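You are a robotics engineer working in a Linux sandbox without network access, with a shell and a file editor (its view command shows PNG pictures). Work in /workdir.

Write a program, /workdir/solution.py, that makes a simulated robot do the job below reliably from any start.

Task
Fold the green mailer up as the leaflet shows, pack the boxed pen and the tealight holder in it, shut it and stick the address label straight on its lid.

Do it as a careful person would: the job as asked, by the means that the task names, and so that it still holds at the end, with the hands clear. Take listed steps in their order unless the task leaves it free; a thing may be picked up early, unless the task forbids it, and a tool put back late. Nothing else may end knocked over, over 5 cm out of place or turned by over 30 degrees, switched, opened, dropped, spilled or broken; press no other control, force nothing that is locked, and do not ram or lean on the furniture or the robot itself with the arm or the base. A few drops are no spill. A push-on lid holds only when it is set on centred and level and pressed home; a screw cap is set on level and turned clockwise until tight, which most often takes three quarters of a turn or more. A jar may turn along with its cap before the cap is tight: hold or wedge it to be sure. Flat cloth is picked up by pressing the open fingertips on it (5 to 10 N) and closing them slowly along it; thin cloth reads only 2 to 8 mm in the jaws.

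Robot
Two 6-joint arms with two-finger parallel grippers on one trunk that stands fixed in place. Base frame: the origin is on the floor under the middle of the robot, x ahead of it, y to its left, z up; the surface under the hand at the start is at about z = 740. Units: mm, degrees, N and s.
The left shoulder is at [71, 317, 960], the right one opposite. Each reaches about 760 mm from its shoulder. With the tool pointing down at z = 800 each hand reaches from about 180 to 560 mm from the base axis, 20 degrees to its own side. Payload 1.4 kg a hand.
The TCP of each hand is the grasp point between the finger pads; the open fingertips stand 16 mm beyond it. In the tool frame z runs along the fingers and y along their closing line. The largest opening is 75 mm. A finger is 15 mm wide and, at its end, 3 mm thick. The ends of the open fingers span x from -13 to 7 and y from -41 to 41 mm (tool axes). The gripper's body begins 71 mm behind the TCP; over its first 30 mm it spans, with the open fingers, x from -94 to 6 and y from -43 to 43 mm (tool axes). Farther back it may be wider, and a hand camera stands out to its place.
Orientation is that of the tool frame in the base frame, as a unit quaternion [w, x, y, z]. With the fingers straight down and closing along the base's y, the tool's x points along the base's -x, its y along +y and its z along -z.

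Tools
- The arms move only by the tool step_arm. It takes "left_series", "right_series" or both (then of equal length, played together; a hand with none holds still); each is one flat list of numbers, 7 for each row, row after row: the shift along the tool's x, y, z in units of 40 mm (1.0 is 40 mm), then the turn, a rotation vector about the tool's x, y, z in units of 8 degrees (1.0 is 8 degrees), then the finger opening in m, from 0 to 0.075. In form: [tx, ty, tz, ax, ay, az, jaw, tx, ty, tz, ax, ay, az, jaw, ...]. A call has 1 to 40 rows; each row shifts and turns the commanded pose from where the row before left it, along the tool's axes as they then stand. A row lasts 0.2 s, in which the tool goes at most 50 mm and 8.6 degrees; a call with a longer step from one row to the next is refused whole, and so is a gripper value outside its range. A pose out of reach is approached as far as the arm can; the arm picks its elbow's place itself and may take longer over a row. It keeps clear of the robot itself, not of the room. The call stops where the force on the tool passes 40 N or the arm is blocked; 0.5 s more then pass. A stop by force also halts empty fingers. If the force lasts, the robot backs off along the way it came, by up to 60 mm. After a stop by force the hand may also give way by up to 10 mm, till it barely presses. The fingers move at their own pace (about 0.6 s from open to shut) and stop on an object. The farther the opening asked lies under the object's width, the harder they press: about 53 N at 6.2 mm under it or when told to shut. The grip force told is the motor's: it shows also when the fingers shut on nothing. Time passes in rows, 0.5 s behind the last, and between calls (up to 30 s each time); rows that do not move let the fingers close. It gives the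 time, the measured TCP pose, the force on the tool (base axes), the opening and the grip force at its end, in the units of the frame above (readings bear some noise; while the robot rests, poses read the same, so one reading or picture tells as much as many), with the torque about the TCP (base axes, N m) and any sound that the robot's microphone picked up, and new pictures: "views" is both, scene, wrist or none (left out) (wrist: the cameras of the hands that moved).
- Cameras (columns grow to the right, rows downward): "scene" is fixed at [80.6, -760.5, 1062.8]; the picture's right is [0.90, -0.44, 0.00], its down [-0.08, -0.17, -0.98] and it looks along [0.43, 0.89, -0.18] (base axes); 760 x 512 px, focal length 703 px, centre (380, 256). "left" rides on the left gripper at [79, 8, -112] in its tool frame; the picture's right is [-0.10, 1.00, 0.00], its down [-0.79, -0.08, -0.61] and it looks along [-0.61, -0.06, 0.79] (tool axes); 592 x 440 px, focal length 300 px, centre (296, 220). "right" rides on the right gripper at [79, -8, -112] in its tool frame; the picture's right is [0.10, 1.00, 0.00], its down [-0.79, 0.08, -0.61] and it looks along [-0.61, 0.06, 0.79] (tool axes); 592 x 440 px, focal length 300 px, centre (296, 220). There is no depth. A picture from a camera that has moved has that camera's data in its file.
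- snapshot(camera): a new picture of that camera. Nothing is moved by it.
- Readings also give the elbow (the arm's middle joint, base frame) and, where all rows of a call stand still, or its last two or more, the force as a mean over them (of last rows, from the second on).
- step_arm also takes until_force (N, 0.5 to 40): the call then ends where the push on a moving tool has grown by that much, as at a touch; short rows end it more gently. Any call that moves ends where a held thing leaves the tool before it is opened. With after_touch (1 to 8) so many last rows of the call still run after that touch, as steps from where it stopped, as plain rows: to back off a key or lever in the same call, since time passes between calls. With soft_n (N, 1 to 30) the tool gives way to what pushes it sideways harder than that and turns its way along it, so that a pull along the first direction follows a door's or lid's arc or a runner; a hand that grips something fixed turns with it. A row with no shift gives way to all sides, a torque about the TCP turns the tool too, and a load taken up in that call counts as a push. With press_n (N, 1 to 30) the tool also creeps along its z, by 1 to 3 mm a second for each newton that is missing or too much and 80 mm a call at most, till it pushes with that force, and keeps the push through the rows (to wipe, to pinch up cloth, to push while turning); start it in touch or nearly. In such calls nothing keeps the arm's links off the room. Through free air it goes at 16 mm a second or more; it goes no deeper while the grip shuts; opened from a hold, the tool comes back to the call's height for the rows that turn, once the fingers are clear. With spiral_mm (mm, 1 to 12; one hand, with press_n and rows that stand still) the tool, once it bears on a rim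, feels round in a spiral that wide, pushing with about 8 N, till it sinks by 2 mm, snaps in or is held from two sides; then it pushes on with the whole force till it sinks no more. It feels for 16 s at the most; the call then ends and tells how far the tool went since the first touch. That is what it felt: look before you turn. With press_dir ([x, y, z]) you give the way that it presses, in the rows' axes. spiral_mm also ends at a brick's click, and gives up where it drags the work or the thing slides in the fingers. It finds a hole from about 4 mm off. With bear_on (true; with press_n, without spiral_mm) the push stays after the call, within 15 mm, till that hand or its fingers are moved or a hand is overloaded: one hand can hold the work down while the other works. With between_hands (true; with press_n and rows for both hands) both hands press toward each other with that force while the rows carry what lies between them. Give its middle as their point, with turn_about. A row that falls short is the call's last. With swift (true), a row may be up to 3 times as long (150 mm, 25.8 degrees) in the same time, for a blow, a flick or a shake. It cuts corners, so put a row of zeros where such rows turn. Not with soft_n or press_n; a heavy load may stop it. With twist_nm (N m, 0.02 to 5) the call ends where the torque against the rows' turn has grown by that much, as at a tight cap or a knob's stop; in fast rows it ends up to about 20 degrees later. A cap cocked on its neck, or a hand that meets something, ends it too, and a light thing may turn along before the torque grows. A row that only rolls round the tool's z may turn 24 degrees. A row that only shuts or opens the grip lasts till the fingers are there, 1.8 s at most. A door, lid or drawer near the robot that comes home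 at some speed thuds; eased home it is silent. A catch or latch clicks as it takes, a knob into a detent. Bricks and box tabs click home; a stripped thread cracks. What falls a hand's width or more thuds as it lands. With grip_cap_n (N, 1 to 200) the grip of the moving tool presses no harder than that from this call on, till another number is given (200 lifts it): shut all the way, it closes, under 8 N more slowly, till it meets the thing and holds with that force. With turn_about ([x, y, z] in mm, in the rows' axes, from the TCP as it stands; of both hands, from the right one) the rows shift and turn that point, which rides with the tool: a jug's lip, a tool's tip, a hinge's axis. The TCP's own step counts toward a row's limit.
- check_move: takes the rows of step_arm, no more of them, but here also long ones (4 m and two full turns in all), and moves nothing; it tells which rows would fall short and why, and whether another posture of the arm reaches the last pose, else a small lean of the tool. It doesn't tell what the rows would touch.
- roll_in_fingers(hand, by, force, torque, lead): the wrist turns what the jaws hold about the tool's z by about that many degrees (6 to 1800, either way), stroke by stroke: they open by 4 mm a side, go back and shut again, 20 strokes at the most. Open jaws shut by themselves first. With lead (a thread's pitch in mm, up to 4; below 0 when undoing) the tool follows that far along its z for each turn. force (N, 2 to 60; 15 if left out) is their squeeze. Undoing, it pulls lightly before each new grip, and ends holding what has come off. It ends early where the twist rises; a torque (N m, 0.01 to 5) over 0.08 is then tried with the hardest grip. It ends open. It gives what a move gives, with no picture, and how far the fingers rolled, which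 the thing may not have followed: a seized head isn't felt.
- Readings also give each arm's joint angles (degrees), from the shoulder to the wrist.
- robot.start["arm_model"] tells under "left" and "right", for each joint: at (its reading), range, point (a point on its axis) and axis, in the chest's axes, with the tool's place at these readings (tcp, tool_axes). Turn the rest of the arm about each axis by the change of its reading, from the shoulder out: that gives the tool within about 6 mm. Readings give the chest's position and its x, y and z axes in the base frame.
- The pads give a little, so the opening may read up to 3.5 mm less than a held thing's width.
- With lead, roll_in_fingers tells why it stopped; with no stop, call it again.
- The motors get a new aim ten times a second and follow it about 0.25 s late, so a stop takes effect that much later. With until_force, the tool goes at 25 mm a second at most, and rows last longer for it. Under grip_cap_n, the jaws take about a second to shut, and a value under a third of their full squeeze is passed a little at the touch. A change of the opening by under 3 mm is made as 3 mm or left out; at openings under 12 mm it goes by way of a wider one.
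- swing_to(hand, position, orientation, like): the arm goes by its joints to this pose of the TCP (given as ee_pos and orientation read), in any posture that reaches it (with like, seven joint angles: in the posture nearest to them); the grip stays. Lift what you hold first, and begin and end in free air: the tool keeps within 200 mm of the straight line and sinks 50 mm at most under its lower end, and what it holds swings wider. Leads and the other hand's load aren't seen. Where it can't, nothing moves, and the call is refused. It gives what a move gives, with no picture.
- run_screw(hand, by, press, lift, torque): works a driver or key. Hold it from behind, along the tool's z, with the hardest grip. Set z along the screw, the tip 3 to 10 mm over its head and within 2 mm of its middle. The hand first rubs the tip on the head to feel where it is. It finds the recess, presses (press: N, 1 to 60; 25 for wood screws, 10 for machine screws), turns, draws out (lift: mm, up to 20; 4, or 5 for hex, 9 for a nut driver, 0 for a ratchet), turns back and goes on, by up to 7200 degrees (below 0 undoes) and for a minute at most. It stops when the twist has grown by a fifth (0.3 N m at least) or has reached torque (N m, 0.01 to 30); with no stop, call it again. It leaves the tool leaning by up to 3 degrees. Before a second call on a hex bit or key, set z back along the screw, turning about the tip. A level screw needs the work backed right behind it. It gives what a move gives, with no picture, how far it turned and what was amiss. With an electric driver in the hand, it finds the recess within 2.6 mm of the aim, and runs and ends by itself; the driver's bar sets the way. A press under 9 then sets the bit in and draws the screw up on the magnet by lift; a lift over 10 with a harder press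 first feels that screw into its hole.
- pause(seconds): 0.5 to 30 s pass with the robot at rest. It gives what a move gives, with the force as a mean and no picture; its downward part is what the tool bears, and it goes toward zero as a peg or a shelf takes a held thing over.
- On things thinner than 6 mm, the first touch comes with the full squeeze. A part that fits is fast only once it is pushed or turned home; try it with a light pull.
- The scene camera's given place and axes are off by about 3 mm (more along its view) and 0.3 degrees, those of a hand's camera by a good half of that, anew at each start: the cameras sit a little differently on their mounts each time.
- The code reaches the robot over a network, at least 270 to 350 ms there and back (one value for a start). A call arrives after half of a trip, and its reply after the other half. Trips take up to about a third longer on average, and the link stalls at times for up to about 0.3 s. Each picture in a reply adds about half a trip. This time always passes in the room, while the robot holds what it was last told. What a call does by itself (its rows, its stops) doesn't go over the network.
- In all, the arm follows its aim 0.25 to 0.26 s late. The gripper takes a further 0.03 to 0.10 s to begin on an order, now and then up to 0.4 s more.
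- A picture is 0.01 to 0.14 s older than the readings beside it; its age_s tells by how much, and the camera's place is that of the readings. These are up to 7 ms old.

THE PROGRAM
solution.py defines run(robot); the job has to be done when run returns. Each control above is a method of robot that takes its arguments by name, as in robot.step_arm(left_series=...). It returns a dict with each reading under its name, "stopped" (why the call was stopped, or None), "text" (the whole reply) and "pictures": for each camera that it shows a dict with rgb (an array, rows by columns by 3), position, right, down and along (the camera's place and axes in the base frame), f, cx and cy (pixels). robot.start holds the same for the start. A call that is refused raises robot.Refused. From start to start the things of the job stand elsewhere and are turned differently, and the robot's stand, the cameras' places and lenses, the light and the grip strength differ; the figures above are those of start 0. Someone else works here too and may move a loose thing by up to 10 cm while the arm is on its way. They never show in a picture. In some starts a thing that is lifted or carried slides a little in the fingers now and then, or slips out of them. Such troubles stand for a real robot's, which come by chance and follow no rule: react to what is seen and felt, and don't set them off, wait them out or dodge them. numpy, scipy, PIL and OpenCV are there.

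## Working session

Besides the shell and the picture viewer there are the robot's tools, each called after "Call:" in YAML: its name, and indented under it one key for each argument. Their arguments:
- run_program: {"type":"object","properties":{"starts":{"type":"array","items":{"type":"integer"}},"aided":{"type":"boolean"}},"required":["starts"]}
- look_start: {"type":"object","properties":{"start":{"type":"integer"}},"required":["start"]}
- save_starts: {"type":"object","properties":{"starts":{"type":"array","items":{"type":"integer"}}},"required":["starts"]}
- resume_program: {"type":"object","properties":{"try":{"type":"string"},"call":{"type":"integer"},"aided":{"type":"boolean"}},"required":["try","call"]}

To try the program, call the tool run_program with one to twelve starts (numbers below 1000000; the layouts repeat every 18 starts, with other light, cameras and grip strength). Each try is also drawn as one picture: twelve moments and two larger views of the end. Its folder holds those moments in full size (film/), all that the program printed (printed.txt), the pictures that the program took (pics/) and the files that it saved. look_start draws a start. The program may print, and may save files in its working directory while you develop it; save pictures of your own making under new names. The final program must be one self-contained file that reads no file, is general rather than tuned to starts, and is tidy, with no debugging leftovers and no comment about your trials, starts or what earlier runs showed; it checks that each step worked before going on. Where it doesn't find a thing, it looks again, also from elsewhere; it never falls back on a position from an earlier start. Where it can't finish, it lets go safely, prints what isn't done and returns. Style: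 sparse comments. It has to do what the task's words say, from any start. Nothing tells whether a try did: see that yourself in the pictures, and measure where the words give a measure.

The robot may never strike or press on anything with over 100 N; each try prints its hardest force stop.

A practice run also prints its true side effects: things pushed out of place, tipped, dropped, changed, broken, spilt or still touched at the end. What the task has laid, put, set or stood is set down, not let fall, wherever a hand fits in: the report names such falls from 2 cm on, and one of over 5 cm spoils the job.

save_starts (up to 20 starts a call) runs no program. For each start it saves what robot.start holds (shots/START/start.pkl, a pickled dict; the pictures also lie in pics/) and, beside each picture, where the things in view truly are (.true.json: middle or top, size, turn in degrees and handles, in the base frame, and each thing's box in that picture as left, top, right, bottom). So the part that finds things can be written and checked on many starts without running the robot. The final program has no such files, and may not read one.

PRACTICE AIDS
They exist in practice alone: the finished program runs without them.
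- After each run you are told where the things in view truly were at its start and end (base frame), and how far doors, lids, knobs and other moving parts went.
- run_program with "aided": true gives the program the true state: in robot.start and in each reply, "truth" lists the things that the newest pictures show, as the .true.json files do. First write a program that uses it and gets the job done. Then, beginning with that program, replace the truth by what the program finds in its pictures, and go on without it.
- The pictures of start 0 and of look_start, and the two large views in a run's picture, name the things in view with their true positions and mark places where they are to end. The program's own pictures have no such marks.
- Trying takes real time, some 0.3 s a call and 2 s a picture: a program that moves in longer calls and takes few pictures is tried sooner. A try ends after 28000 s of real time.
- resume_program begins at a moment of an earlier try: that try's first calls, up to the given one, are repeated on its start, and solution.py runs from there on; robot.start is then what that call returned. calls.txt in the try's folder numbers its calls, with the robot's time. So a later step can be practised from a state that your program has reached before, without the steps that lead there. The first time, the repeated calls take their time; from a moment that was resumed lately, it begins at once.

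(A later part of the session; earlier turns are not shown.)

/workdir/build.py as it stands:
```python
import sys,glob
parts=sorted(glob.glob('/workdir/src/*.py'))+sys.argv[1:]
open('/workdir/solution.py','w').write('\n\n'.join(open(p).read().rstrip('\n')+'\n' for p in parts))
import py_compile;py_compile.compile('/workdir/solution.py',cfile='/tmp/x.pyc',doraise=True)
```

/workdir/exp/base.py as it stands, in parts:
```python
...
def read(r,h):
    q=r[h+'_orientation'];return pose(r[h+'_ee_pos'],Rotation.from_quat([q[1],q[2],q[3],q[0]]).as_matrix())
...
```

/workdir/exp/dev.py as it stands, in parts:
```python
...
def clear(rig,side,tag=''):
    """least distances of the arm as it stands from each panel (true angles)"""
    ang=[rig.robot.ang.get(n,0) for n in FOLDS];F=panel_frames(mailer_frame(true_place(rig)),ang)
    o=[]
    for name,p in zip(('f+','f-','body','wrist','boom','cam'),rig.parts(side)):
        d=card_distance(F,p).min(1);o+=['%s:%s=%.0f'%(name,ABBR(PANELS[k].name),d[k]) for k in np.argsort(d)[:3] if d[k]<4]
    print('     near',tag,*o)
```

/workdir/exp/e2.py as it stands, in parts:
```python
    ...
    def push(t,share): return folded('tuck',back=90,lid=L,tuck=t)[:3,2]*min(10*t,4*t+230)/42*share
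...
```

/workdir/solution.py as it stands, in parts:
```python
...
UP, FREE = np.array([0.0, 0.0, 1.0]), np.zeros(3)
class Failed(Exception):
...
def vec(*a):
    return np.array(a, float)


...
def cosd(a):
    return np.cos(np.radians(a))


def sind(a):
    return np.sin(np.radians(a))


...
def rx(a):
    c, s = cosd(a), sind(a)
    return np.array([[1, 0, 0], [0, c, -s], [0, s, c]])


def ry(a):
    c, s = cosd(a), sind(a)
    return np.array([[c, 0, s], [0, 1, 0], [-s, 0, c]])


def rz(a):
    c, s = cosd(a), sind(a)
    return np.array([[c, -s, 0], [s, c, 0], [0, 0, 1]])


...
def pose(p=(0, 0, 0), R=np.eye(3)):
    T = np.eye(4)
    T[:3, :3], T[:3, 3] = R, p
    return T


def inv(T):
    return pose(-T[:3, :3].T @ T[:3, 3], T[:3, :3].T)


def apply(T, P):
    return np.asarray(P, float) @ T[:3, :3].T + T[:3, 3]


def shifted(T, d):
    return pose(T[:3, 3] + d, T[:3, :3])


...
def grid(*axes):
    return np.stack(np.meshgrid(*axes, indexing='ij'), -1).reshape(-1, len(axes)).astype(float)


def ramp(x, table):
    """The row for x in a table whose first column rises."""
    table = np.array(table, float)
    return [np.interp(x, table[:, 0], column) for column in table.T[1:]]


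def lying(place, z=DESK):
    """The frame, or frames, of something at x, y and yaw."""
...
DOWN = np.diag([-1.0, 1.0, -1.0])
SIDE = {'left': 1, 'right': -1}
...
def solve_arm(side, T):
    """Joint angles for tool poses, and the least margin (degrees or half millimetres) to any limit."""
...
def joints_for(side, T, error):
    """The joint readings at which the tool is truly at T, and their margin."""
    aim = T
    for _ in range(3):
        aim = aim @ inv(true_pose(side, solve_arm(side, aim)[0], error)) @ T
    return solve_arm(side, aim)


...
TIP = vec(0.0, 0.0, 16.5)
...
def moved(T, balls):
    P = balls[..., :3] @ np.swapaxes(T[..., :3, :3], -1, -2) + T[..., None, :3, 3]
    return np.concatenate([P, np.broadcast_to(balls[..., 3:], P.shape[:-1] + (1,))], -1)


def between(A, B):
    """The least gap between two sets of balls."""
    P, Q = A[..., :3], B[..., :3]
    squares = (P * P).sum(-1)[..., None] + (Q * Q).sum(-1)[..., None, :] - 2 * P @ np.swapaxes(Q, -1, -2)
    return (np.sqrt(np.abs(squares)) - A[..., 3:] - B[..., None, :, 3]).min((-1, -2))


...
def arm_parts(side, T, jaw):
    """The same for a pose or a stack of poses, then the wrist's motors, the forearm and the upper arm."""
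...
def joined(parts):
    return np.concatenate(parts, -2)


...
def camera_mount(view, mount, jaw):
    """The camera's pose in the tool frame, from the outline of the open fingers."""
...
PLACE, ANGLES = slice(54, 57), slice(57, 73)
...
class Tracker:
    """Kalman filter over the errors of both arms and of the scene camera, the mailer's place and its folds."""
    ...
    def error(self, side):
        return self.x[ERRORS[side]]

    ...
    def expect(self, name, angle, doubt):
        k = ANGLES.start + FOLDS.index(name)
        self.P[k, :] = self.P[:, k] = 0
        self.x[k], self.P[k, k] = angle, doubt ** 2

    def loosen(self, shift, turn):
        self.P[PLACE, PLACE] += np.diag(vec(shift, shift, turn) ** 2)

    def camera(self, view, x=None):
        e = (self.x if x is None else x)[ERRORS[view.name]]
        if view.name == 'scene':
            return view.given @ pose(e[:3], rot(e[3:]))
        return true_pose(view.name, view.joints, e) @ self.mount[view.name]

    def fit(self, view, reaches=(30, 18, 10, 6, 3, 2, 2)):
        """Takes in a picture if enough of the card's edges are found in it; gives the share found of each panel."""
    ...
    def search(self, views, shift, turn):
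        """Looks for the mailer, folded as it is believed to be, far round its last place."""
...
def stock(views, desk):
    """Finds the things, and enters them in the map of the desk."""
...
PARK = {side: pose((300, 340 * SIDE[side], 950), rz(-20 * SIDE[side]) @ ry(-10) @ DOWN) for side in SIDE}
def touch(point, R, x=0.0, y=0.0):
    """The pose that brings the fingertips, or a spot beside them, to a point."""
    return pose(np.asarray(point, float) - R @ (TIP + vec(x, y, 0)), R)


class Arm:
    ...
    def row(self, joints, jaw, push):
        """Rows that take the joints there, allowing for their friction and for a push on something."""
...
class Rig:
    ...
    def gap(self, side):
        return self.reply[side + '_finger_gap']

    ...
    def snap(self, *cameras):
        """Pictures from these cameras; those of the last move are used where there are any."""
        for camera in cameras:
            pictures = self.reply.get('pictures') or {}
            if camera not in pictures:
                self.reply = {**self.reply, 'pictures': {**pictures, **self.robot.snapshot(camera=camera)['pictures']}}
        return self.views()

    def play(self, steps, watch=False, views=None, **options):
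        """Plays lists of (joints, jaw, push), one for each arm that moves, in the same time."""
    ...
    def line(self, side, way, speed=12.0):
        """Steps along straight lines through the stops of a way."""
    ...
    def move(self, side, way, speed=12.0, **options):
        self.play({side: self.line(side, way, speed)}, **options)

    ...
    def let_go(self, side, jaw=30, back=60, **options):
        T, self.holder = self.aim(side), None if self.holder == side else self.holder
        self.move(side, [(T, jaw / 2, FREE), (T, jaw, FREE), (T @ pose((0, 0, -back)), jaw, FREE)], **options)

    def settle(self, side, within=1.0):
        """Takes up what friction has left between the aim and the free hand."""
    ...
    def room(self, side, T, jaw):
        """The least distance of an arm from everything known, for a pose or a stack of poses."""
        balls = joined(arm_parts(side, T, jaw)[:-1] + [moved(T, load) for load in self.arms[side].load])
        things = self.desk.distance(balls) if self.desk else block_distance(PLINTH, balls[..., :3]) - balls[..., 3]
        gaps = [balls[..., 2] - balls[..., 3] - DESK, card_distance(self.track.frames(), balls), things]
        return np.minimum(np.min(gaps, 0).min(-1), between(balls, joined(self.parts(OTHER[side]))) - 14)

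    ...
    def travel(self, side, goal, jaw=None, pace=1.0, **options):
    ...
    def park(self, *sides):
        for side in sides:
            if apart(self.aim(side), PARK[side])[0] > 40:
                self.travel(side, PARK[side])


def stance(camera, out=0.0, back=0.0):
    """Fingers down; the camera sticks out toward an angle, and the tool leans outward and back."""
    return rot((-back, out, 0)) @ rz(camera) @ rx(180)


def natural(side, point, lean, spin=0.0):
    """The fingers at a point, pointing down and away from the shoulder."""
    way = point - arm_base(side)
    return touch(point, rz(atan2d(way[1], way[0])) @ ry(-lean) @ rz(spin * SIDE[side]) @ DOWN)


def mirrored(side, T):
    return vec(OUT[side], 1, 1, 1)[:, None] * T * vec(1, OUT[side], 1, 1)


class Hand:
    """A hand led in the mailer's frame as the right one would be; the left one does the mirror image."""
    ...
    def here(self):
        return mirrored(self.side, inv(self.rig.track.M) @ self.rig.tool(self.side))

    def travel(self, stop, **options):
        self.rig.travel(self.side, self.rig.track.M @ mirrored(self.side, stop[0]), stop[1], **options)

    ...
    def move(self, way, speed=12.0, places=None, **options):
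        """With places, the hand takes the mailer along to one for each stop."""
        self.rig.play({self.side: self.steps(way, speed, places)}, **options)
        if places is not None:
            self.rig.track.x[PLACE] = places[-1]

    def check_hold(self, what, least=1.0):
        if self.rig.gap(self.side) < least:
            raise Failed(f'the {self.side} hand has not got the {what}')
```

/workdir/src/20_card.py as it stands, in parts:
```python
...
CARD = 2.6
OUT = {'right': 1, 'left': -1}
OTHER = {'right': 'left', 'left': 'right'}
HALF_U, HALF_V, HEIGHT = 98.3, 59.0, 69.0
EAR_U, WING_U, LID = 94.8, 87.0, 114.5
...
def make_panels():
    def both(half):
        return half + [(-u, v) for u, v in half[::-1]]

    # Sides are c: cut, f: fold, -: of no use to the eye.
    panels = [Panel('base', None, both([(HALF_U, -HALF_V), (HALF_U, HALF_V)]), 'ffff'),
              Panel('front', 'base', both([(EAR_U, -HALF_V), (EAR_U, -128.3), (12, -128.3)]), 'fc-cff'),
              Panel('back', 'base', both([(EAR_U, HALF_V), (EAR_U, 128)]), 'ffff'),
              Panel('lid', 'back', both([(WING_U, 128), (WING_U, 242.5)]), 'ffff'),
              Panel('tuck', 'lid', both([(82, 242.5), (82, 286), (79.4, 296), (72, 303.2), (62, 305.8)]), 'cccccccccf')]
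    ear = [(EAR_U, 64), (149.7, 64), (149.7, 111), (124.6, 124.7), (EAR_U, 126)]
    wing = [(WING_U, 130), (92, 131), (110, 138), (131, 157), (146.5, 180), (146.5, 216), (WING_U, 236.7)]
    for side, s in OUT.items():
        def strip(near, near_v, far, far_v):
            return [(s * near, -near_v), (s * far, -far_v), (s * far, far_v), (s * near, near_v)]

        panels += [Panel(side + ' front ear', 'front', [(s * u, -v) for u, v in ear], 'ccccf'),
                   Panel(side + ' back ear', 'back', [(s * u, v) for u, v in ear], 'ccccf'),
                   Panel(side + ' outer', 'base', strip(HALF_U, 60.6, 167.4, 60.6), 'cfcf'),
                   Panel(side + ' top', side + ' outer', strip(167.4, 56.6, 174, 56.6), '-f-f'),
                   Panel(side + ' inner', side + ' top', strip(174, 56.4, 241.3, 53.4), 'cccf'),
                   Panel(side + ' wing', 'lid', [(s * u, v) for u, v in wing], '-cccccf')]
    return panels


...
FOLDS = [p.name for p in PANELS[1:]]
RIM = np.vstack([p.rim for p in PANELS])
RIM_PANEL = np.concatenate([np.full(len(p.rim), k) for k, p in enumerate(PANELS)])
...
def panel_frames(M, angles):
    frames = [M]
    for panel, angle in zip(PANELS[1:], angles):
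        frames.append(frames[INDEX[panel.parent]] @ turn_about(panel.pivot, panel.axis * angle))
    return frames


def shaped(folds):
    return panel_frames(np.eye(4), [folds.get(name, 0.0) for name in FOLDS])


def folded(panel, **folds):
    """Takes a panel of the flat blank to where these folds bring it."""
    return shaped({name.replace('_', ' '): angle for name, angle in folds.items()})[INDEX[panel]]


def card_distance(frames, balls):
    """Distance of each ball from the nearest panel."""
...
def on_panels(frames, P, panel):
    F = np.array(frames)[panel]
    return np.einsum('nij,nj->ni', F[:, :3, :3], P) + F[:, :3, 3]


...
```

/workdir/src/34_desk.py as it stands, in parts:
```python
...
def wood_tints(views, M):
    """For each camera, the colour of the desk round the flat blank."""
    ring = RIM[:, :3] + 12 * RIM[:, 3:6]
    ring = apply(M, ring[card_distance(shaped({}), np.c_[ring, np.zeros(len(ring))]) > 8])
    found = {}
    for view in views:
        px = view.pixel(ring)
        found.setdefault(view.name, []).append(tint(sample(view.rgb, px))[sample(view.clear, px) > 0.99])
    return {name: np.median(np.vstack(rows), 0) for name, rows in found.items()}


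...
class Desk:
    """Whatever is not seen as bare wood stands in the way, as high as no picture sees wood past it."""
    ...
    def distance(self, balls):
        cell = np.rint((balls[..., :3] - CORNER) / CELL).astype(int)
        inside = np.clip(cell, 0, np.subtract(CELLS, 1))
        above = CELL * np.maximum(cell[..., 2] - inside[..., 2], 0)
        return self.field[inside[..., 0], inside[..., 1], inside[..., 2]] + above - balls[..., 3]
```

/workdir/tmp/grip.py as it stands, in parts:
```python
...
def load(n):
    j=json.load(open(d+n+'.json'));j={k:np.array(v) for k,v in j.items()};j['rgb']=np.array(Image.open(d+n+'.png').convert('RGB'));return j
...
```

```bash
cd /workdir && python3 - <<'EOF'
p='src/20_card.py';s=open(p).read()
import re
for a in (' front ear',' back ear',' outer',' top',' inner',' wing'):
    s=s.replace("side + '%s'"%a,"side + '%s'"%a.replace(' ','_'))
s=s.replace('''def shaped(folds):
    return panel_frames(np.eye(4), [folds.get(name, 0.0) for name in FOLDS])
''','''def shaped(**folds):
    return panel_frames(np.eye(4), [folds.get(name, 0.0) for name in FOLDS])
''').replace("shaped({name.replace('_', ' '): angle for name, angle in folds.items()})","shaped(**folds)")
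open(p,'w').write(s)
p='src/34_desk.py';s=open(p).read();open(p,'w').write(s.replace("shaped({})","shaped()"))
EOF
cat > src/45_plan.py <<'EOF'
# ---------------------------------------------------------------- where to work

PLACES = grid(np.arange(280, 521, 10), np.arange(-170, 171, 10), np.arange(-150, -4, 5))
BASE_CORNERS = grid([-HALF_U, HALF_U], [-HALF_V, HALF_V], [0], [0])


class Scene:
    """A moment of the work: stops of the worker and its helper, and the folds as if the worker were the right hand.
    With a share under 1, the mailer is only so far on its way to the place."""

    def __init__(self, work=(), helper=(), share=1.0, **folds):
        self.work, self.helper, self.share, self.frames = work, helper, share, shaped(**folds)

    def hands(self, side):
        return [(hand, [(mirrored(hand, stop[0]), stop[1]) for stop in stops])
                for hand, stops in ((side, self.work), (OTHER[side], self.helper)) if len(stops)]

    def reach(self, rig, side, M):
        return sum(want(16, 5, np.min([solve_arm(hand, M @ T)[1] for T, _ in stops], 0)) for hand, stops in self.hands(side))

    def footing(self, rig, side, M):
        rim = on_panels(self.frames, RIM[:, :3], RIM_PANEL)[::5] * vec(OUT[side], 1, 1)
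        tips = [(*apply(T, TIP), 12) for _, stops in self.hands(side) for T, _ in stops if apply(T, TIP)[2] < 5]
        borne = moved(M, np.vstack([BASE_CORNERS] + tips))
        return (want(4, 4, rig.desk.distance(moved(M, np.c_[rim, np.zeros(len(rim))])).min(-1))
                + want(0, 6, (borne[..., 0] - borne[..., 3]).min(-1) - rig.desk.edge))

    def things(self, rig, side, M):
        return sum(want(10, 5, np.min([rig.desk.distance(joined(arm_parts(hand, M @ T, jaw)[:-1])).min(-1)
                                       for T, jaw in stops], 0)) for hand, stops in self.hands(side))

    def arms(self, rig, side, M):
        arms = [[arm_parts(hand, M @ T, jaw) for T, jaw in stops] for hand, stops in self.hands(side)]
        links = [moved(np.linalg.inv(M), joined(parts[6:])) * vec(OUT[side], 1, 1, 1) for arm in arms for parts in arm]
        cost = want(8, 5, card_distance(self.frames, joined(links)).min(-1)) if links else 0.0
        if len(arms) == 2:
            cost += want(28, 7, np.min([np.minimum(between(joined(a[6:]), joined(b[2:])), between(joined(a[2:]), joined(b[6:])))
                                        for a in arms[0] for b in arms[1]], 0))
        return cost


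def want(need, scale, got):
    return np.exp(np.minimum((need - got) / scale, 12))


def on_the_way(stops=(), **folds):
    return [Scene(stops, share=share, **folds) for share in (0.3, 0.6, 1.0)]


def best_place(rig, side, scenes, origin=None, places=PLACES):
    """The least cramped place for the mailer in these scenes, and how cramped it is."""
    origin = rig.track.place if origin is None else origin
    places = np.vstack([places, origin])
    cost = np.linalg.norm((places - origin) * vec(1, 1, 3), axis=1) / 150
    for test, count in ((Scene.reach, 4000), (Scene.footing, 900), (Scene.things, 250), (Scene.arms, 1)):
        for scene in scenes:
            cost = cost + test(scene, rig, side, lying(origin + scene.share * (places - origin)))
        keep = np.argsort(cost)[:count]
        places, cost = places[keep], cost[keep]
    return cost[0], places[0]
EOF
cat > src/50_look.py <<'EOF'
# ---------------------------------------------------------------- looking

CLOSE_UPS = ((0, 0, 0), (-25, 20, -85), (-20, -25, 85), (10, 25, 50), (-40, 0, 0), (5, -30, -50), (-30, 0, 60), (-30, 0, -60))
OVERVIEWS = ((330, 120, 5, -70), (430, 90, 15, 0), (380, 330, 5, 85), (330, 420, 5, 30), (380, 330, 5, -85))


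def see(rig, folds=None, slid=2.0, cameras=()):
    """Brings the mailer's place up to date, and the folds that should now have these angles."""
    track, views = rig.track, rig.snap(*cameras)
    track.loosen(slid, slid / 2)
    for name, angle in (folds or {}).items():
        track.expect(name, angle, 8)
    for view in views:
        track.fit(view)


def survey(rig):
    """Finds the flat blank, learns from it where hands and cameras truly are, and maps the desk."""
    track, views = rig.track, rig.views()
    track.x[PLACE] = 390, 0, -80
    track.search([view for view in views if view.name == 'scene'], 240, 100)
    for view in views:
        track.fit(view)

    def look_from(side, T):
        rig.travel(side, T, views='wrist')
        views.extend(rig.views())
        return views[-1]

    rig.park('right', 'left')
    for side in SIDE:
        taken = 0
        for pitch, roll, spin in CLOSE_UPS:
            T = natural(side, apply(track.M, (-30 * SIDE[side], 20, 0)), -pitch)
            T = touch(apply(T, TIP), T[:3, :3] @ DOWN @ rx(roll) @ rz(spin) @ DOWN) @ pose((0, 0, -115))
            if taken < 6 and joints_for(side, T, track.error(side))[1] > 4 and rig.room(side, T, 75) > 30:
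                view = look_from(side, T)
                if not taken:
                    track.mount[side] = camera_mount(view, track.mount[side], rig.gap(side))[0]
                taken += track.fit(view)
        if taken < 3:
            raise Failed('the blank was not found')
        for x, y, lean, spin in OVERVIEWS:
            track.fit(look_from(side, natural(side, vec(x, y * SIDE[side], 965), lean, spin)))
        track.fit(look_from(side, PARK[side]))
    views.append(rig.snap('scene')[-1])
    for view in views:
        view.T = track.camera(view)
    rig.desk = Desk(views, track.M)
    rig.places = stock(views, rig.desk)


def approach(hand, stop, **options):
    """Goes to the first stop of a way and looks; follows if the mailer is not where it was."""
    for _ in range(3):
        before = hand.rig.track.place.copy()
        hand.travel(stop, views='both', **options)
        see(hand.rig)
        if np.linalg.norm((hand.rig.track.place - before) * vec(1, 1, 2)) < 12:
            return
    raise Failed('the mailer does not keep its place')


def drag(rig, goal, spots, height):
    """Slides the mailer to a place under a fingertip of each hand."""
    for _ in range(4):
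        start = rig.track.place.copy()
        if np.linalg.norm((goal - start) * vec(1, 1, 3)) < 12:
            return
        path, ways = lying(np.linspace(start, goal, 9)), {}
        for side in SIDE:
            def poses(spot):
                return np.array([natural(side, apply(M, (*spot, height + 1)), 18) for M in path])

            def merit(T):
                return (min(solve_arm(side, T)[1].min(), 25) + 0.2 * (SIDE[side] * T[:, 1, 3]).mean()
                        + min(T[:, 0, 3].min() - rig.desk.edge - 20, 0) + min(rig.room(side, T[::4] + pose(UP * 30) - np.eye(4), 0).min(), 20))

            T = max(map(poses, spots), key=merit)
            pull = 2.5 * (T[1:, :3, 3] - T[:-1, :3, 3]) / np.linalg.norm(T[1:, :3, 3] - T[:-1, :3, 3], axis=1).clip(1)[:, None]
            ways[side] = ([(shifted(T[0], UP * 5), 0, FREE), (T[0], 0, FREE), (T[0], 0, -6 * UP)]
                          + [(P, 0, push - 6 * UP) for P, push in zip(T[1:], pull)]
                          + [(T[-1], 0, -6 * UP), (T[-1], 0, FREE), (shifted(T[-1], UP * 40), 0, FREE)])
            rig.travel(side, shifted(T[0], UP * 35), 0, views='both')
            see(rig)
        if np.linalg.norm((rig.track.place - start) * vec(1, 1, 3)) > 20:
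            continue
        for part in (slice(0, 3), slice(3, -3), slice(-3, None)):
            rig.play({side: rig.line(side, ways[side][part], 10) for side in SIDE}, views=part.start < 0 and 'both')
        rig.track.x[PLACE] = goal
        see(rig, slid=12)
EOF
cat > src/60_walls.py <<'EOF'
# ---------------------------------------------------------------- the back and the front wall

WALLS = {'back': 1, 'front': -1}


def pinch(u, v, slant, camera):
    """A hand that has a panel of the flat blank between its fingers; it comes from the right, slanting to the base."""
    z = -vec(cosd(slant), np.sign(v) * sind(slant), 0)
    x = camera * vec(-sind(slant), np.sign(v) * cosd(slant), 0)
    return touch((u, v, CARD / 2), np.c_[x, np.cross(z, x), z])


EAR_PINCH = {'back': pinch(128, 105, 27, -1), 'front': pinch(128, -105, 38, 1)}
WALL_PINCH = pinch(86, 100, 41, 1)
# Angle of the wall, angle of the ear that leads it, push downward, share of the way to the next place.
TURNS = {'back': [(0, 40, 3, 0), (30, 35, 4, .2), (60, 28, 5, .5), (80, 10, 6, .7), (92, -3, 7, .8), (105, -25, 9, .9),
                  (125, -38, 13, 1), (140, -42, 15, 1), (150, -44, 17, 1)],
         'front': [(0, 40, 3, 0), (30, 26, 4, .2), (60, 20, 5, .5), (80, 8, 6, .7), (92, -3, 7, .8), (105, -10, 9, .9),
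                   (130, -12, 13, 1)]}
BACK_AGAIN = [(125, -34, 5), (105, -20, 2), (92, -3, 1), (79, 0, 0)]


def by_ear(wall, angle, ear, down=0.0):
    return folded(f'right_{wall}_ear', **{wall: angle, f'right_{wall}_ear': ear}) @ EAR_PINCH[wall], 0, -down * UP


def press_way(wall):
    R = stance(-90, 20, -15) if wall == 'back' else stance(-90, 25, -5)
    return [(touch((55, 86 * WALLS[wall], z), R), 0, -down * UP) for z, down in ((35, 0), (8, 0), (4, 0), (4, 14))]


def pry_way(wall, force=7.0):
    """A pad pushes on the ear's edge and takes it up by friction: hover, way in, way up, way out."""
    def at(u, z, push=FREE, a=0):
        return touch((u, 86 * WALLS[wall], z), stance(-104, 9 - 0.3 * a, -4), 5, -25), 50, push

    def arc(a, radius, push):
        return at(EAR_U + radius * cosd(a), 1 + radius * sind(a), -push * vec(cosd(a), 0, sind(a)), a)

    way_in = [at(158, 6), at(158, 0, (0, 0, -3)), at(158, 0, (0, 0, -4)), at(148, 0, (2 - force, 0, -3.5)),
              at(148, 0, (-1 - force, 0, -2.5))]
    return at(165, 30), way_in, [arc(a, 53, force) for a in range(0, 51, 5)], [arc(50, 54, 0), arc(50, 62, 0), at(165, 30)]


def scoop_way(wall):
    """The lower finger goes under the raised ear and lifts it."""
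    R, (u, v, _) = by_ear(wall, 0, 40)[0][:3, :3], apply(EAR_PINCH[wall], TIP)
    ear = f'right_{wall}_ear'
    points = [(170, v, 22), (158, v, 7), (143, v, 6.5)]
    points += [apply(folded(ear, **{ear: a}), (r, v, 0)) for a, r in ((22, 142), (32, 139), (40, 135), (41, u))]
    pushes = [FREE] * 3 + [(0, 0, 1), (-1, 0, 1), (-2, 0, 1), (-2, 0, 0)]
    return [(touch(point, R, 0, -15), 30, push) for point, push in zip(points, pushes)]


def on_front(angle, gap=3.0, push=FREE):
    return touch(apply(folded('front', front=angle), (30, -HALF_V - 57, CARD / 2 - gap)), stance(-90, 20, -15)), 0, push


def by_wall(angle, down=0.0):
    return folded('back', back=angle) @ WALL_PINCH, 0, -down * UP


def backed(stop, by, jaw):
    return stop[0] @ pose((0, 0, -by)), jaw, FREE


def lift_scenes(wall):
    hover, way_in, way_up, _ = pry_way(wall)
    back = 75 * (wall == 'front')
    return [Scene([hover, way_in[1], way_up[-1]], press_way(wall)[-1:], back=back),
            Scene(scoop_way(wall)[::2], press_way(wall)[-1:], back=back)]


def turn_scenes(wall):
    scenes = [Scene([by_ear(wall, a, ear)], share=share, **{'back': 72, wall: a}) for a, ear, _, share in TURNS[wall][1:]]
    if wall == 'back':
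        return scenes + [Scene([by_ear(wall, a, ear)], back=a) for a, ear, _ in BACK_AGAIN[1::2]]
    return scenes + [Scene([by_ear(wall, 130, -12), backed(by_ear(wall, 130, -12), 70, 35)],
                           [on_front(127, 35), on_front(165)], back=70, front=130)]


def plan_wall(rig, wall, carry, carrier=None):
    """The hand for a wall, the place where it takes the ear, and the place where the wall is turned over."""
    options = []
    for side in SIDE:
        scenes = lift_scenes(wall) + on_the_way(back=75 * (wall == 'front'))[:2]
        if carry:
            scenes += [Scene(carry, share=s, back=79) if side == carrier else Scene((), carry, s, back=79) for s in (0.5, 1)]
        cost, start = best_place(rig, side, scenes)
        scenes = turn_scenes(wall)
        if wall == 'front':
            scenes.append(Scene([by_wall(83), backed(by_wall(83), 55, 45)], back=70, front=86))
        more, end = best_place(rig, side, scenes, start)
        options.append((cost + more, side, start, end))
    return min(options)[1:]


def take_ear(hand, wall):
    rig, helper, ear = hand.rig, hand.other, f'{hand.side}_{wall}_ear'
    approach(helper, press_way(wall)[0])
    helper.move(press_way(wall)[1:], 7)
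    rig.holder = helper.side
    for force in (7, 7, 9, 6, 10):
        if rig.track.angle(ear) > 8:
            break
        hover, way_in, way_up, way_out = pry_way(wall, force)
        approach(hand, hover)
        hand.move(way_in, 5)
        hand.move(way_up)
        hand.move(way_out, views='both')
        see(rig, {ear: 12})
    way = scoop_way(wall)
    approach(hand, way[0])
    hand.move(way[1:2], 8)
    rig.settle(hand.side)
    hand.move(way[2:3], 5)
    hand.move(way[3:], 6)
    hand.move([by_ear(wall, 0, 40)] * 3, 6)
    rig.track.expect(ear, 40, 2)
    rig.holder = None
    helper.move(press_way(wall)[2::-1])
    rig.park(helper.side)
    hand.check_hold('ear')


def turn_wall(hand, wall, goal):
    start, table = hand.rig.track.place.copy(), TURNS[wall][1:]
    for rows in (table[:2], table[2:4], table[4:]):
        hand.move([by_ear(wall, *row[:3]) for row in rows], 8, [start + row[3] * (goal - start) for row in rows])
        hand.rig.track.expect(wall, rows[-1][0] - 4, 5)
        hand.check_hold('ear')


def carry(hand, stop, goal, lift=0.0, **options):
    """Takes the mailer along in the hand that holds it."""
    hand.rig.holder, places = None, np.linspace(hand.rig.track.place, goal, 5)
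    way = [(shifted(stop[0], UP * z), 0, FREE) for z in (0, lift, lift, lift, lift, lift, 0)]
    hand.move(way + [stop], 10, [places[0], *places, goal, goal], **options)


def raise_back(rig):
    side, start, end = plan_wall(rig, 'back', None)
    drag(rig, start, np.vstack([grid([-150, -90, 90, 150], [-40, 0, 40]), grid([-70, 70], [-100, 100, 170])]), CARD)
    hand = Hand(rig, side)
    take_ear(hand, 'back')
    turn_wall(hand, 'back', end)
    hand.move([by_ear('back', *row) for row in BACK_AGAIN], 8)
    rig.track.expect('back', 78, 3)
    rig.plan = plan_wall(rig, 'front', [by_ear('back', 79, 0), backed(by_ear('back', 79, 0), 45, 30)], side)
    carry(hand, by_ear('back', 79, 0), rig.plan[1])
    rig.let_go(side, 30, 45, views='both')
    see(rig, {'back': 74, f'{side}_back_ear': -13, f'{OTHER[side]}_back_ear': -6}, 10)
    if rig.track.angle('back') < 58:
        raise Failed('the back wall did not stay up')


def raise_front(rig):
    side, _, end = rig.plan
    hand, helper = Hand(rig, side), Hand(rig, OTHER[side])
    take_ear(hand, 'front')
    turn_wall(hand, 'front', end)
    see(rig, {'front': 127, f'{side}_front_ear': -7, 'back': 70}, 8, ('scene', helper.side))
    approach(helper, on_front(rig.track.angle('front'), 35))
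    a = rig.track.angle('front')
    helper.move([on_front(a, 8), on_front(a, 3, (0, 1, -4)), on_front(a + 3, 3, (0, 3, -13))], 8)
    rig.let_go(side, 35, 70)
    helper.move([on_front(a, 3, (0, v, z)) for a, v, z in ((145, 3, -16), (160, 2, -19), (170, 1, -22), (176, 0, -25))], 6)
    helper.move([on_front(160, 3, (0, 1, -12)), on_front(140, 3, (0, 2, -8)), on_front(120, 3, (0, 2, -3)), on_front(104),
                 (shifted(on_front(95, 20)[0], UP * 40), 0, FREE)], views='both')
    see(rig, {'front': 86, 'left_front_ear': -21, 'right_front_ear': -21, 'back': 69}, 14, (side,))
    if rig.track.angle('front') < 72:
        raise Failed('the front wall did not stay up')
EOF
cat > src/65_sides.py <<'EOF'
# ---------------------------------------------------------------- the side walls

# Angle of the outer wall, of the inner wall to it, lean of the tool, jaw opening, push outward and upward.
ROLL = [(0, 0, 50, 8, 0, 0), (15, 8, 48, 12, -.3, 1), (30, 15, 45, 20, -1, 1), (45, 18, 42, 30, -1.5, .5),
        (60, 22, 38, 40, -2, 0), (75, 32, 33, 52, -2.3, -.7), (86, 52, 28, 60, -3.3, -2.5), (90, 78, 22, None, -4, -4),
        (90, 100, 18, None, -4, -5.5), (90, 120, 13, None, -3, -5.5), (90, 140, 8, None, -2, -4.5)]
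OUTER_FACE = 99.6
LATCHED = {'outer': 89.7, 'top': 80, 'inner': 99, 'front_ear': 89.5, 'back_ear': 89.5}


def latched(*sides):
    return {'front': 88.5, 'back': 88.5, **{f'{side}_{name}': a for side in sides for name, a in LATCHED.items()}}


def ear_way(wall, standing, rest):
    """A closed finger sweeps an ear round its upright crease: hover, way in, the stroke, way out."""
    ear = f'right_{wall}_ear'

    def at(a, gap=5.0, force=0.0, away=FREE):
        F = folded(ear, **{wall: standing, ear: a})
        out, back = ramp(a, [(0, 38, 0), (90, 40, -10), (125, 40, -12)] if wall == 'back' else [(0, 38, 0), (90, 40, -5)])
        point = apply(F, (EAR_U + 42, WALLS[wall] * (HALF_V + 35), -gap)) + away
        return touch(point, stance(-170, out, back)), 0, F[:3, 2] * force

    stroke = [at(a, 5, 0.088 * np.clip(a - rest, 0, 0.4 * (a - min(rest, 0)) + 9))
              for a in (rest, 15, 30, 45, 60, 75, 90, 105, 120, 135) if a >= rest]
    return at(rest, 16, 0, vec(25, 0, 45)), at(rest, 16), stroke, [at(100), at(75), at(55), at(50, 12, 0, vec(35, 0, 45))]


def rolling(k, out=0.0, up=0.0):
    """The leading finger lies on the inner wall and rolls it over; the other one comes to back the outer wall."""
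    outer, inner, lean, jaw, *push = ROLL[k]
    point = vec(HALF_U + out, -15, CARD / 2 + up)
    for length, a in ((69.1, outer), (6.6, outer + inner / 2), (48, outer + inner), (-2.8, outer + inner + 90)):
        point += length * vec(cosd(a), 0, sind(a))
    jaw = jaw or (OUTER_FACE - 1.5 - point[0]) / cosd(lean)
    return touch(point, stance(-90, lean, -18), 0, jaw / 2 + 1.5), jaw, (push[0], 0, push[1])


def clamping(gap, lean, jaw, up=0.0, deep=52.0):
    """The fingers astride the double wall, leaning inward so that only their tips press on it."""
    point = vec(OUTER_FACE, -10, 70) + deep * vec(sind(lean), 0, -cosd(lean)) - gap / 2 * vec(cosd(lean), 0, sind(lean))
    return touch(point, stance(-90, -lean, -18)), jaw, up * UP


def tilted(stop):
    return pose(UP * 15, ry(6)) @ stop[0], 0, FREE


def side_scenes(held, **folds):
    scenes = []
    for wall in WALLS:
        hover, _, stroke, _ = ear_way(wall, 86, -10)
        scenes.append(Scene([hover, stroke[0], stroke[5], stroke[-1]], [held], **folds))
    return scenes + [Scene([rolling(0, 45, 25), rolling(0, 0, 18), rolling(3)], [tilted(held), held], **folds),
                     Scene([rolling(6), rolling(10), clamping(12, 7, 12), clamping(9, 0, 9)], [held], **folds)]


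def push_ears(hand):
    rig = hand.rig
    for wall in WALLS:
        ear = f'{hand.side}_{wall}_ear'
        for _ in range(3):
            if rig.track.angle(ear) > 58:
                break
            approach(hand, ear_way(wall, rig.track.angle(wall), rig.track.angle(ear))[0])
            _, way_in, stroke, way_out = ear_way(wall, rig.track.angle(wall), rig.track.angle(ear))
            hand.move([way_in])
            hand.move(stroke)
            hand.move(way_out, 16, views='both')
            see(rig, {ear: 75}, 3)


def roll_side(hand, held, loose, upright):
    """The helper tilts the mailer so that a finger gets under the flap; held, loose and upright are its stops."""
    rig, helper = hand.rig, hand.other
    approach(hand, rolling(0, 45, 25))
    rig.holder = None
    helper.move([loose, tilted(loose)])
    hand.move([rolling(0, 45, 18), rolling(0, 0, 18)], 10)
    helper.move([loose, held], views='both')
    rig.holder = helper.side
    see(rig, {f'{hand.side}_outer': 5}, 4)
    for rows in ((1, 2), (3, 4), (5, 6), (7, 8), (9, 10)):
        hand.move([rolling(k) for k in rows])
        if rows[-1] == 6:
            helper.move([upright])
    rig.holder, clicks = None, rig.clicks
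    hand.move([clamping(34, 3, 34, 0, 46), clamping(24, 7, 24, 2), clamping(15, 7, 15, 3)] + [clamping(15, 7, 12, 3)] * 2, 5)
    for lean, down in ((7, 18), (7, 29), (5, 29), (3, 29), (1, 29)):
        if rig.clicks == clicks:
            hand.move([clamping(12, lean, 12, -down)] * 2)
    hand.move([clamping(9, 0, jaw, -8) for jaw in (12, 0, 0)], views='both')
    if rig.clicks == clicks:
        raise Failed(f'the tabs of the {hand.side} wall did not click home')
    see(rig, latched(hand.side), 3)


def first_side(rig):
    folds, options = {'front': 86, 'back': 85}, []
    for side in SIDE:
        taking = Scene((), [by_wall(83), backed(by_wall(83), 55, 45)], 0, back=70, front=86)
        scenes = side_scenes(by_wall(85), **folds) + [taking, Scene((), [by_wall(75)], 0.5, **folds)]
        options.append((*best_place(rig, side, scenes), side))
    _, place, side = min(options, key=lambda option: option[0])
    hand, helper = Hand(rig, side), Hand(rig, OTHER[side])
    rig.park(side)
    rest = rig.track.angle('back')
    approach(helper, backed(by_wall(max(rest, 83)), 55, 45))
    helper.move([backed(by_wall(max(rest, 83)), 0, 45)], 10)
    helper.move([by_wall(max(rest, 83))] * 3)
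    helper.check_hold('back wall')
    carry(helper, by_wall(rest), place, 3)
    helper.move([by_wall(85, 10)], views='both')
    rig.holder = helper.side
    see(rig, {'back': 84, f'{helper.side}_back_ear': 0}, 6)
    push_ears(hand)
    roll_side(hand, by_wall(82, 12), by_wall(rest), by_wall(90, 12))
    rig.let_go(helper.side, 35)
    rig.holder = side


def second_side(rig):
    helper = Hand(rig, rig.holder)
    hand, held = helper.other, helper.here()
    rig.park(hand.side)
    scenes = side_scenes((held, 9), **latched('left')) + [Scene((), [(held, 9)], 0.5, **latched('left'))]
    carry(helper, (held, 0, -10 * UP), best_place(rig, hand.side, scenes)[1], 3, views='both')
    rig.holder = helper.side
    see(rig, slid=6)
    push_ears(hand)
    held = helper.here()
    roll_side(hand, (held, 0, -12 * UP), (held, 0, FREE), (held, 0, -12 * UP))
    rig.let_go(helper.side, 30, 85)
    rig.park(helper.side)
    rig.holder = hand.side
EOF
python3 build.py && cat > tmp/pl.py <<'EOF'
import sys,pickle,time;sys.path.insert(0,'/workdir')
from solution import *
import solution as S
np.set_printoptions(precision=0,suppress=True,linewidth=200)
class R0: pass
def world(s):
    d,t,th,pl=pickle.load(open('/workdir/tmp/desk%d.pkl'%s,'rb'))
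    rig=R0();rig.track=Tracker();rig.track.__dict__.update(t);rig.desk=Desk.__new__(Desk);rig.desk.__dict__.update(d);rig.th=th;rig.pl=pl;return rig
def why(rig,side,scenes,origin,place,thr=1.5):
    o=[]
    for k,sc in enumerate(scenes):
        for t in (Scene.reach,Scene.footing,Scene.things,Scene.arms):
            c=np.sum(t(sc,rig,side,lying((origin+sc.share*(place-origin))[None])))
            if c>thr: o.append('%s%d=%.0f'%(t.__name__[0],k,c))
    return ' '.join(o)
_bp=S.best_place;LOG=[]
def bp(rig,side,scenes,origin=None,**k):
    o=rig.track.place.copy() if origin is None else origin
    c,p=_bp(rig,side,scenes,origin,**k);LOG.append('%s %.1f %s %s'%(side[0].upper(),c,p,why(rig,side,scenes,o,p)));return c,p
S.best_place=bp
def flush(tag): print('  ',tag,' | '.join(LOG));LOG.clear()
if __name__=='__main__':
  for s in map(int,sys.argv[1:]):
    rig=world(s);print('start',s,rig.track.place,'edge',rig.desk.edge);t0=time.time()
    side,a,b=plan_wall(rig,'back',None);flush('back '+side);rig.track.x[PLACE]=b
    side,a,b=plan_wall(rig,'front',[by_ear('back',79,0),backed(by_ear('back',79,0),45,30)],side);flush('front '+side);rig.track.x[PLACE]=b
    folds={'front':86,'back':85};op=[]
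    for side in SIDE:
        taking = Scene((), [by_wall(83), backed(by_wall(83), 55, 45)], 0, back=70, front=86)
        op.append((*bp(rig,side,side_scenes(by_wall(85), **folds) + [taking, Scene((), [by_wall(75)], 0.5, **folds)]),side))
    _,p,side=min(op,key=lambda o:o[0]);flush('side1 '+side);rig.track.x[PLACE]=p;held=clamping(9,0,9)[0]
    bp(rig,OTHER[side],side_scenes((held, 9), **latched('left')) + [Scene((), [(held, 9)], 0.5, **latched('left'))]);flush('side2 %.0fs'%(time.time()-t0))
EOF
python3 tmp/pl.py 0 1 2
```

```text
start 0 [387. 110. -75.] edge 276.0
   back left L 2.9 [380.  40. -65.]  | L 1.3 [510.  20. -45.]  | R 4.2 [ 370.  120. -110.]  | R 1.7 [ 480.  100. -140.] 
   front left L 2.8 [520. -20. -80.] r1=2 | L 2.6 [380. 140. -75.]  | R 1.9 [430. 130. -65.]  | R 24.0 [360. 120. -70.] r5=4 f5=2 r6=6 f6=2 r7=3 f7=2
   side1 left L 10.4 [400.  60. -80.] r4=2 r5=3 | R 64.6 [370. 170. -80.] r0=12 r1=15 t2=34
   side2 12s R 126.4 [360.  70. -75.] a0=3 a1=3 t2=67 a2=4 a3=37 a4=6
start 1 [298. -50. -93.] edge 156.0
   back left L 0.6 [300. -20. -75.]  | L 1.2 [ 400. -120.  -65.]  | R 0.7 [ 300.  -20. -105.]  | R 1.6 [ 460.   60. -120.] 
   front right L 2.5 [ 460. -120.  -90.]  | L 5.3 [ 370.  -10. -100.] r6=2 | R 1.4 [470.  10. -75.]  | R 5.4 [390. -10. -85.] 
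   side1 left L 6.5 [400. -50. -95.]  | R 43.9 [300. 110. -70.] f0=3 t0=2 f1=3 t1=2 f2=3 t2=12 f3=3 t3=3 r4=4 r5=2 f5=3
   side2 12s R 116.8 [350.  90. -75.] t0=21 a0=5 t1=4 a1=5 t2=33 a2=6 t3=4 a3=29 a4=8
start 2 [482. 130. -61.] edge 324.0
   back left L 10.5 [420. -40. -65.] f0=4 f1=4 | L 4.0 [520.  30. -40.] f0=3 | R 22.8 [ 410.  100. -110.] r0=5 f0=2 f1=2 t1=7 f2=3 f3=3 | R 1.4 [ 520.   70. -145.] 
   front left L 5.9 [510.  40. -80.] r1=3 | L 2.8 [410.  80. -85.]  | R 2.1 [450. 110. -70.]  | R 37.1 [400. 110. -75.] r4=3 r5=7 f5=3 r6=7 f6=3 t6=2 r7=5 f7=3
   side1 left L 9.5 [420.  70. -80.] r4=3 | R 43.4 [400. 170. -80.] r0=7 r1=9 t2=18
   side2 12s R 132.6 [ 400. -150. -100.] f0=4 t0=9 a0=10 f1=4 a1=10 f2=4 t2=7 a2=11 f3=4 a3=54 f4=3 a4=10
```

```bash
cd /workdir && cat >> tmp/pl.py <<'EOF'
NAMES=('f+','f-','body','wrist','boom','cam','motor','link','link2','fore','upper')
def detail(rig,side,scenes,place):
    M=lying(vec(*place))
    for k,sc in enumerate(scenes):
        o=[];arms=[]
        for hand,stops in sc.hands(side):
            P=[arm_parts(hand,M@T,j) for T,j in stops];arms.append(P)
            o.append(hand[0].upper()+' ik '+','.join('%.0f'%solve_arm(hand,M@T)[1] for T,_ in stops))
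            o.append('things %.0f %s#%d'%min((rig.desk.distance(p).min(),NAMES[i],n) for n,pp in enumerate(P) for i,p in enumerate(pp[:-1])))
            o.append('card %.0f %s#%d'%min((card_distance(sc.frames,moved(inv(M),p)*vec(OUT[side],1,1,1)).min(),NAMES[i+2],n) for n,pp in enumerate(P) for i,p in enumerate(pp[2:])))
        if len(arms)==2: o.append('arms %.0f %s#%d-%s'%min((between(p,q),NAMES[i],n,NAMES[j]) for n,a in enumerate(arms[0]) for b in arms[1] for i,p in enumerate(a) for j,q in enumerate(b)))
        print(k,*o)
EOF
cat > tmp/t1.py <<'EOF'
exec(open('tmp/pl.py').read().replace("__name__=='__main__'","0"))
rig=world(1);held=clamping(9,0,9)[0]
for pl in ((425,-10,-86),(380,0,-90)):
    detail(rig,'right',side_scenes((held, 9), **latched('left')),pl)
for k in (0,3,6,10): print(k,apply(rolling(k)[0],[TIP,(-44,0,-80),(-44,0,-166),(85,-8,-120)]).round().tolist())
print(apply(rolling(0,45,25)[0],[TIP,(-44,0,-80),(-44,0,-166),(85,-8,-120)]))
EOF
python3 tmp/t1.py
```

```text
0 R ik 25,33,34,25 things 0 motor#1 card 1 body#3 L ik 64 things 99 cam#0 card -4 motor#0 arms 107 cam#3-motor
1 R ik 48,42,36,27 things 19 body#0 card 17 body#3 L ik 64 things 99 cam#0 card -4 motor#0 arms 124 cam#3-motor
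2 R ik 35,35,44 things -17 cam#0 card 77 body#1 L ik 66,64 things 93 cam#0 card -4 motor#0 arms 221 f+#2-body
3 R ik 62,67,61,66 things 105 cam#1 card -10 motor#2 L ik 64 things 99 cam#0 card -4 motor#0 arms 26 motor#2-motor
0 R ik 39,35,26,16 things 49 motor#1 card 1 body#3 L ik 59 things 57 cam#0 card -5 motor#0 arms 110 cam#3-motor
1 R ik 34,33,27,16 things 12 f-#0 card 17 body#3 L ik 59 things 57 cam#0 card -5 motor#0 arms 127 cam#3-motor
2 R ik 35,35,43 things -17 cam#0 card 77 body#1 L ik 55,59 things 57 cam#0 card -6 motor#0 arms 221 f+#2-body
3 R ik 48,56,63,59 things 51 cam#1 card -5 motor#3 L ik 59 things 57 cam#0 card -5 motor#0 arms 18 motor#2-motor
0 [[226.0, -14.0, -6.0], [304.0, 2.0, 64.0], [369.0, -22.0, 116.0], [323.0, -131.0, 47.0]]
3 [[188.0, -13.0, 86.0], [256.0, 2.0, 166.0], [312.0, -23.0, 226.0], [274.0, -132.0, 152.0]]
6 [[95.0, -13.0, 96.0], [143.0, 1.0, 190.0], [182.0, -25.0, 262.0], [158.0, -133.0, 181.0]]
10 [[80.0, -15.0, 35.0], [94.0, -2.0, 139.0], [106.0, -29.0, 220.0], [105.0, -137.0, 136.0]]
[[ 271.  -14.   19.]
 [ 349.    2.   89.]
 [ 414.  -22.  141.]
 [ 368. -131.   72.]]
```

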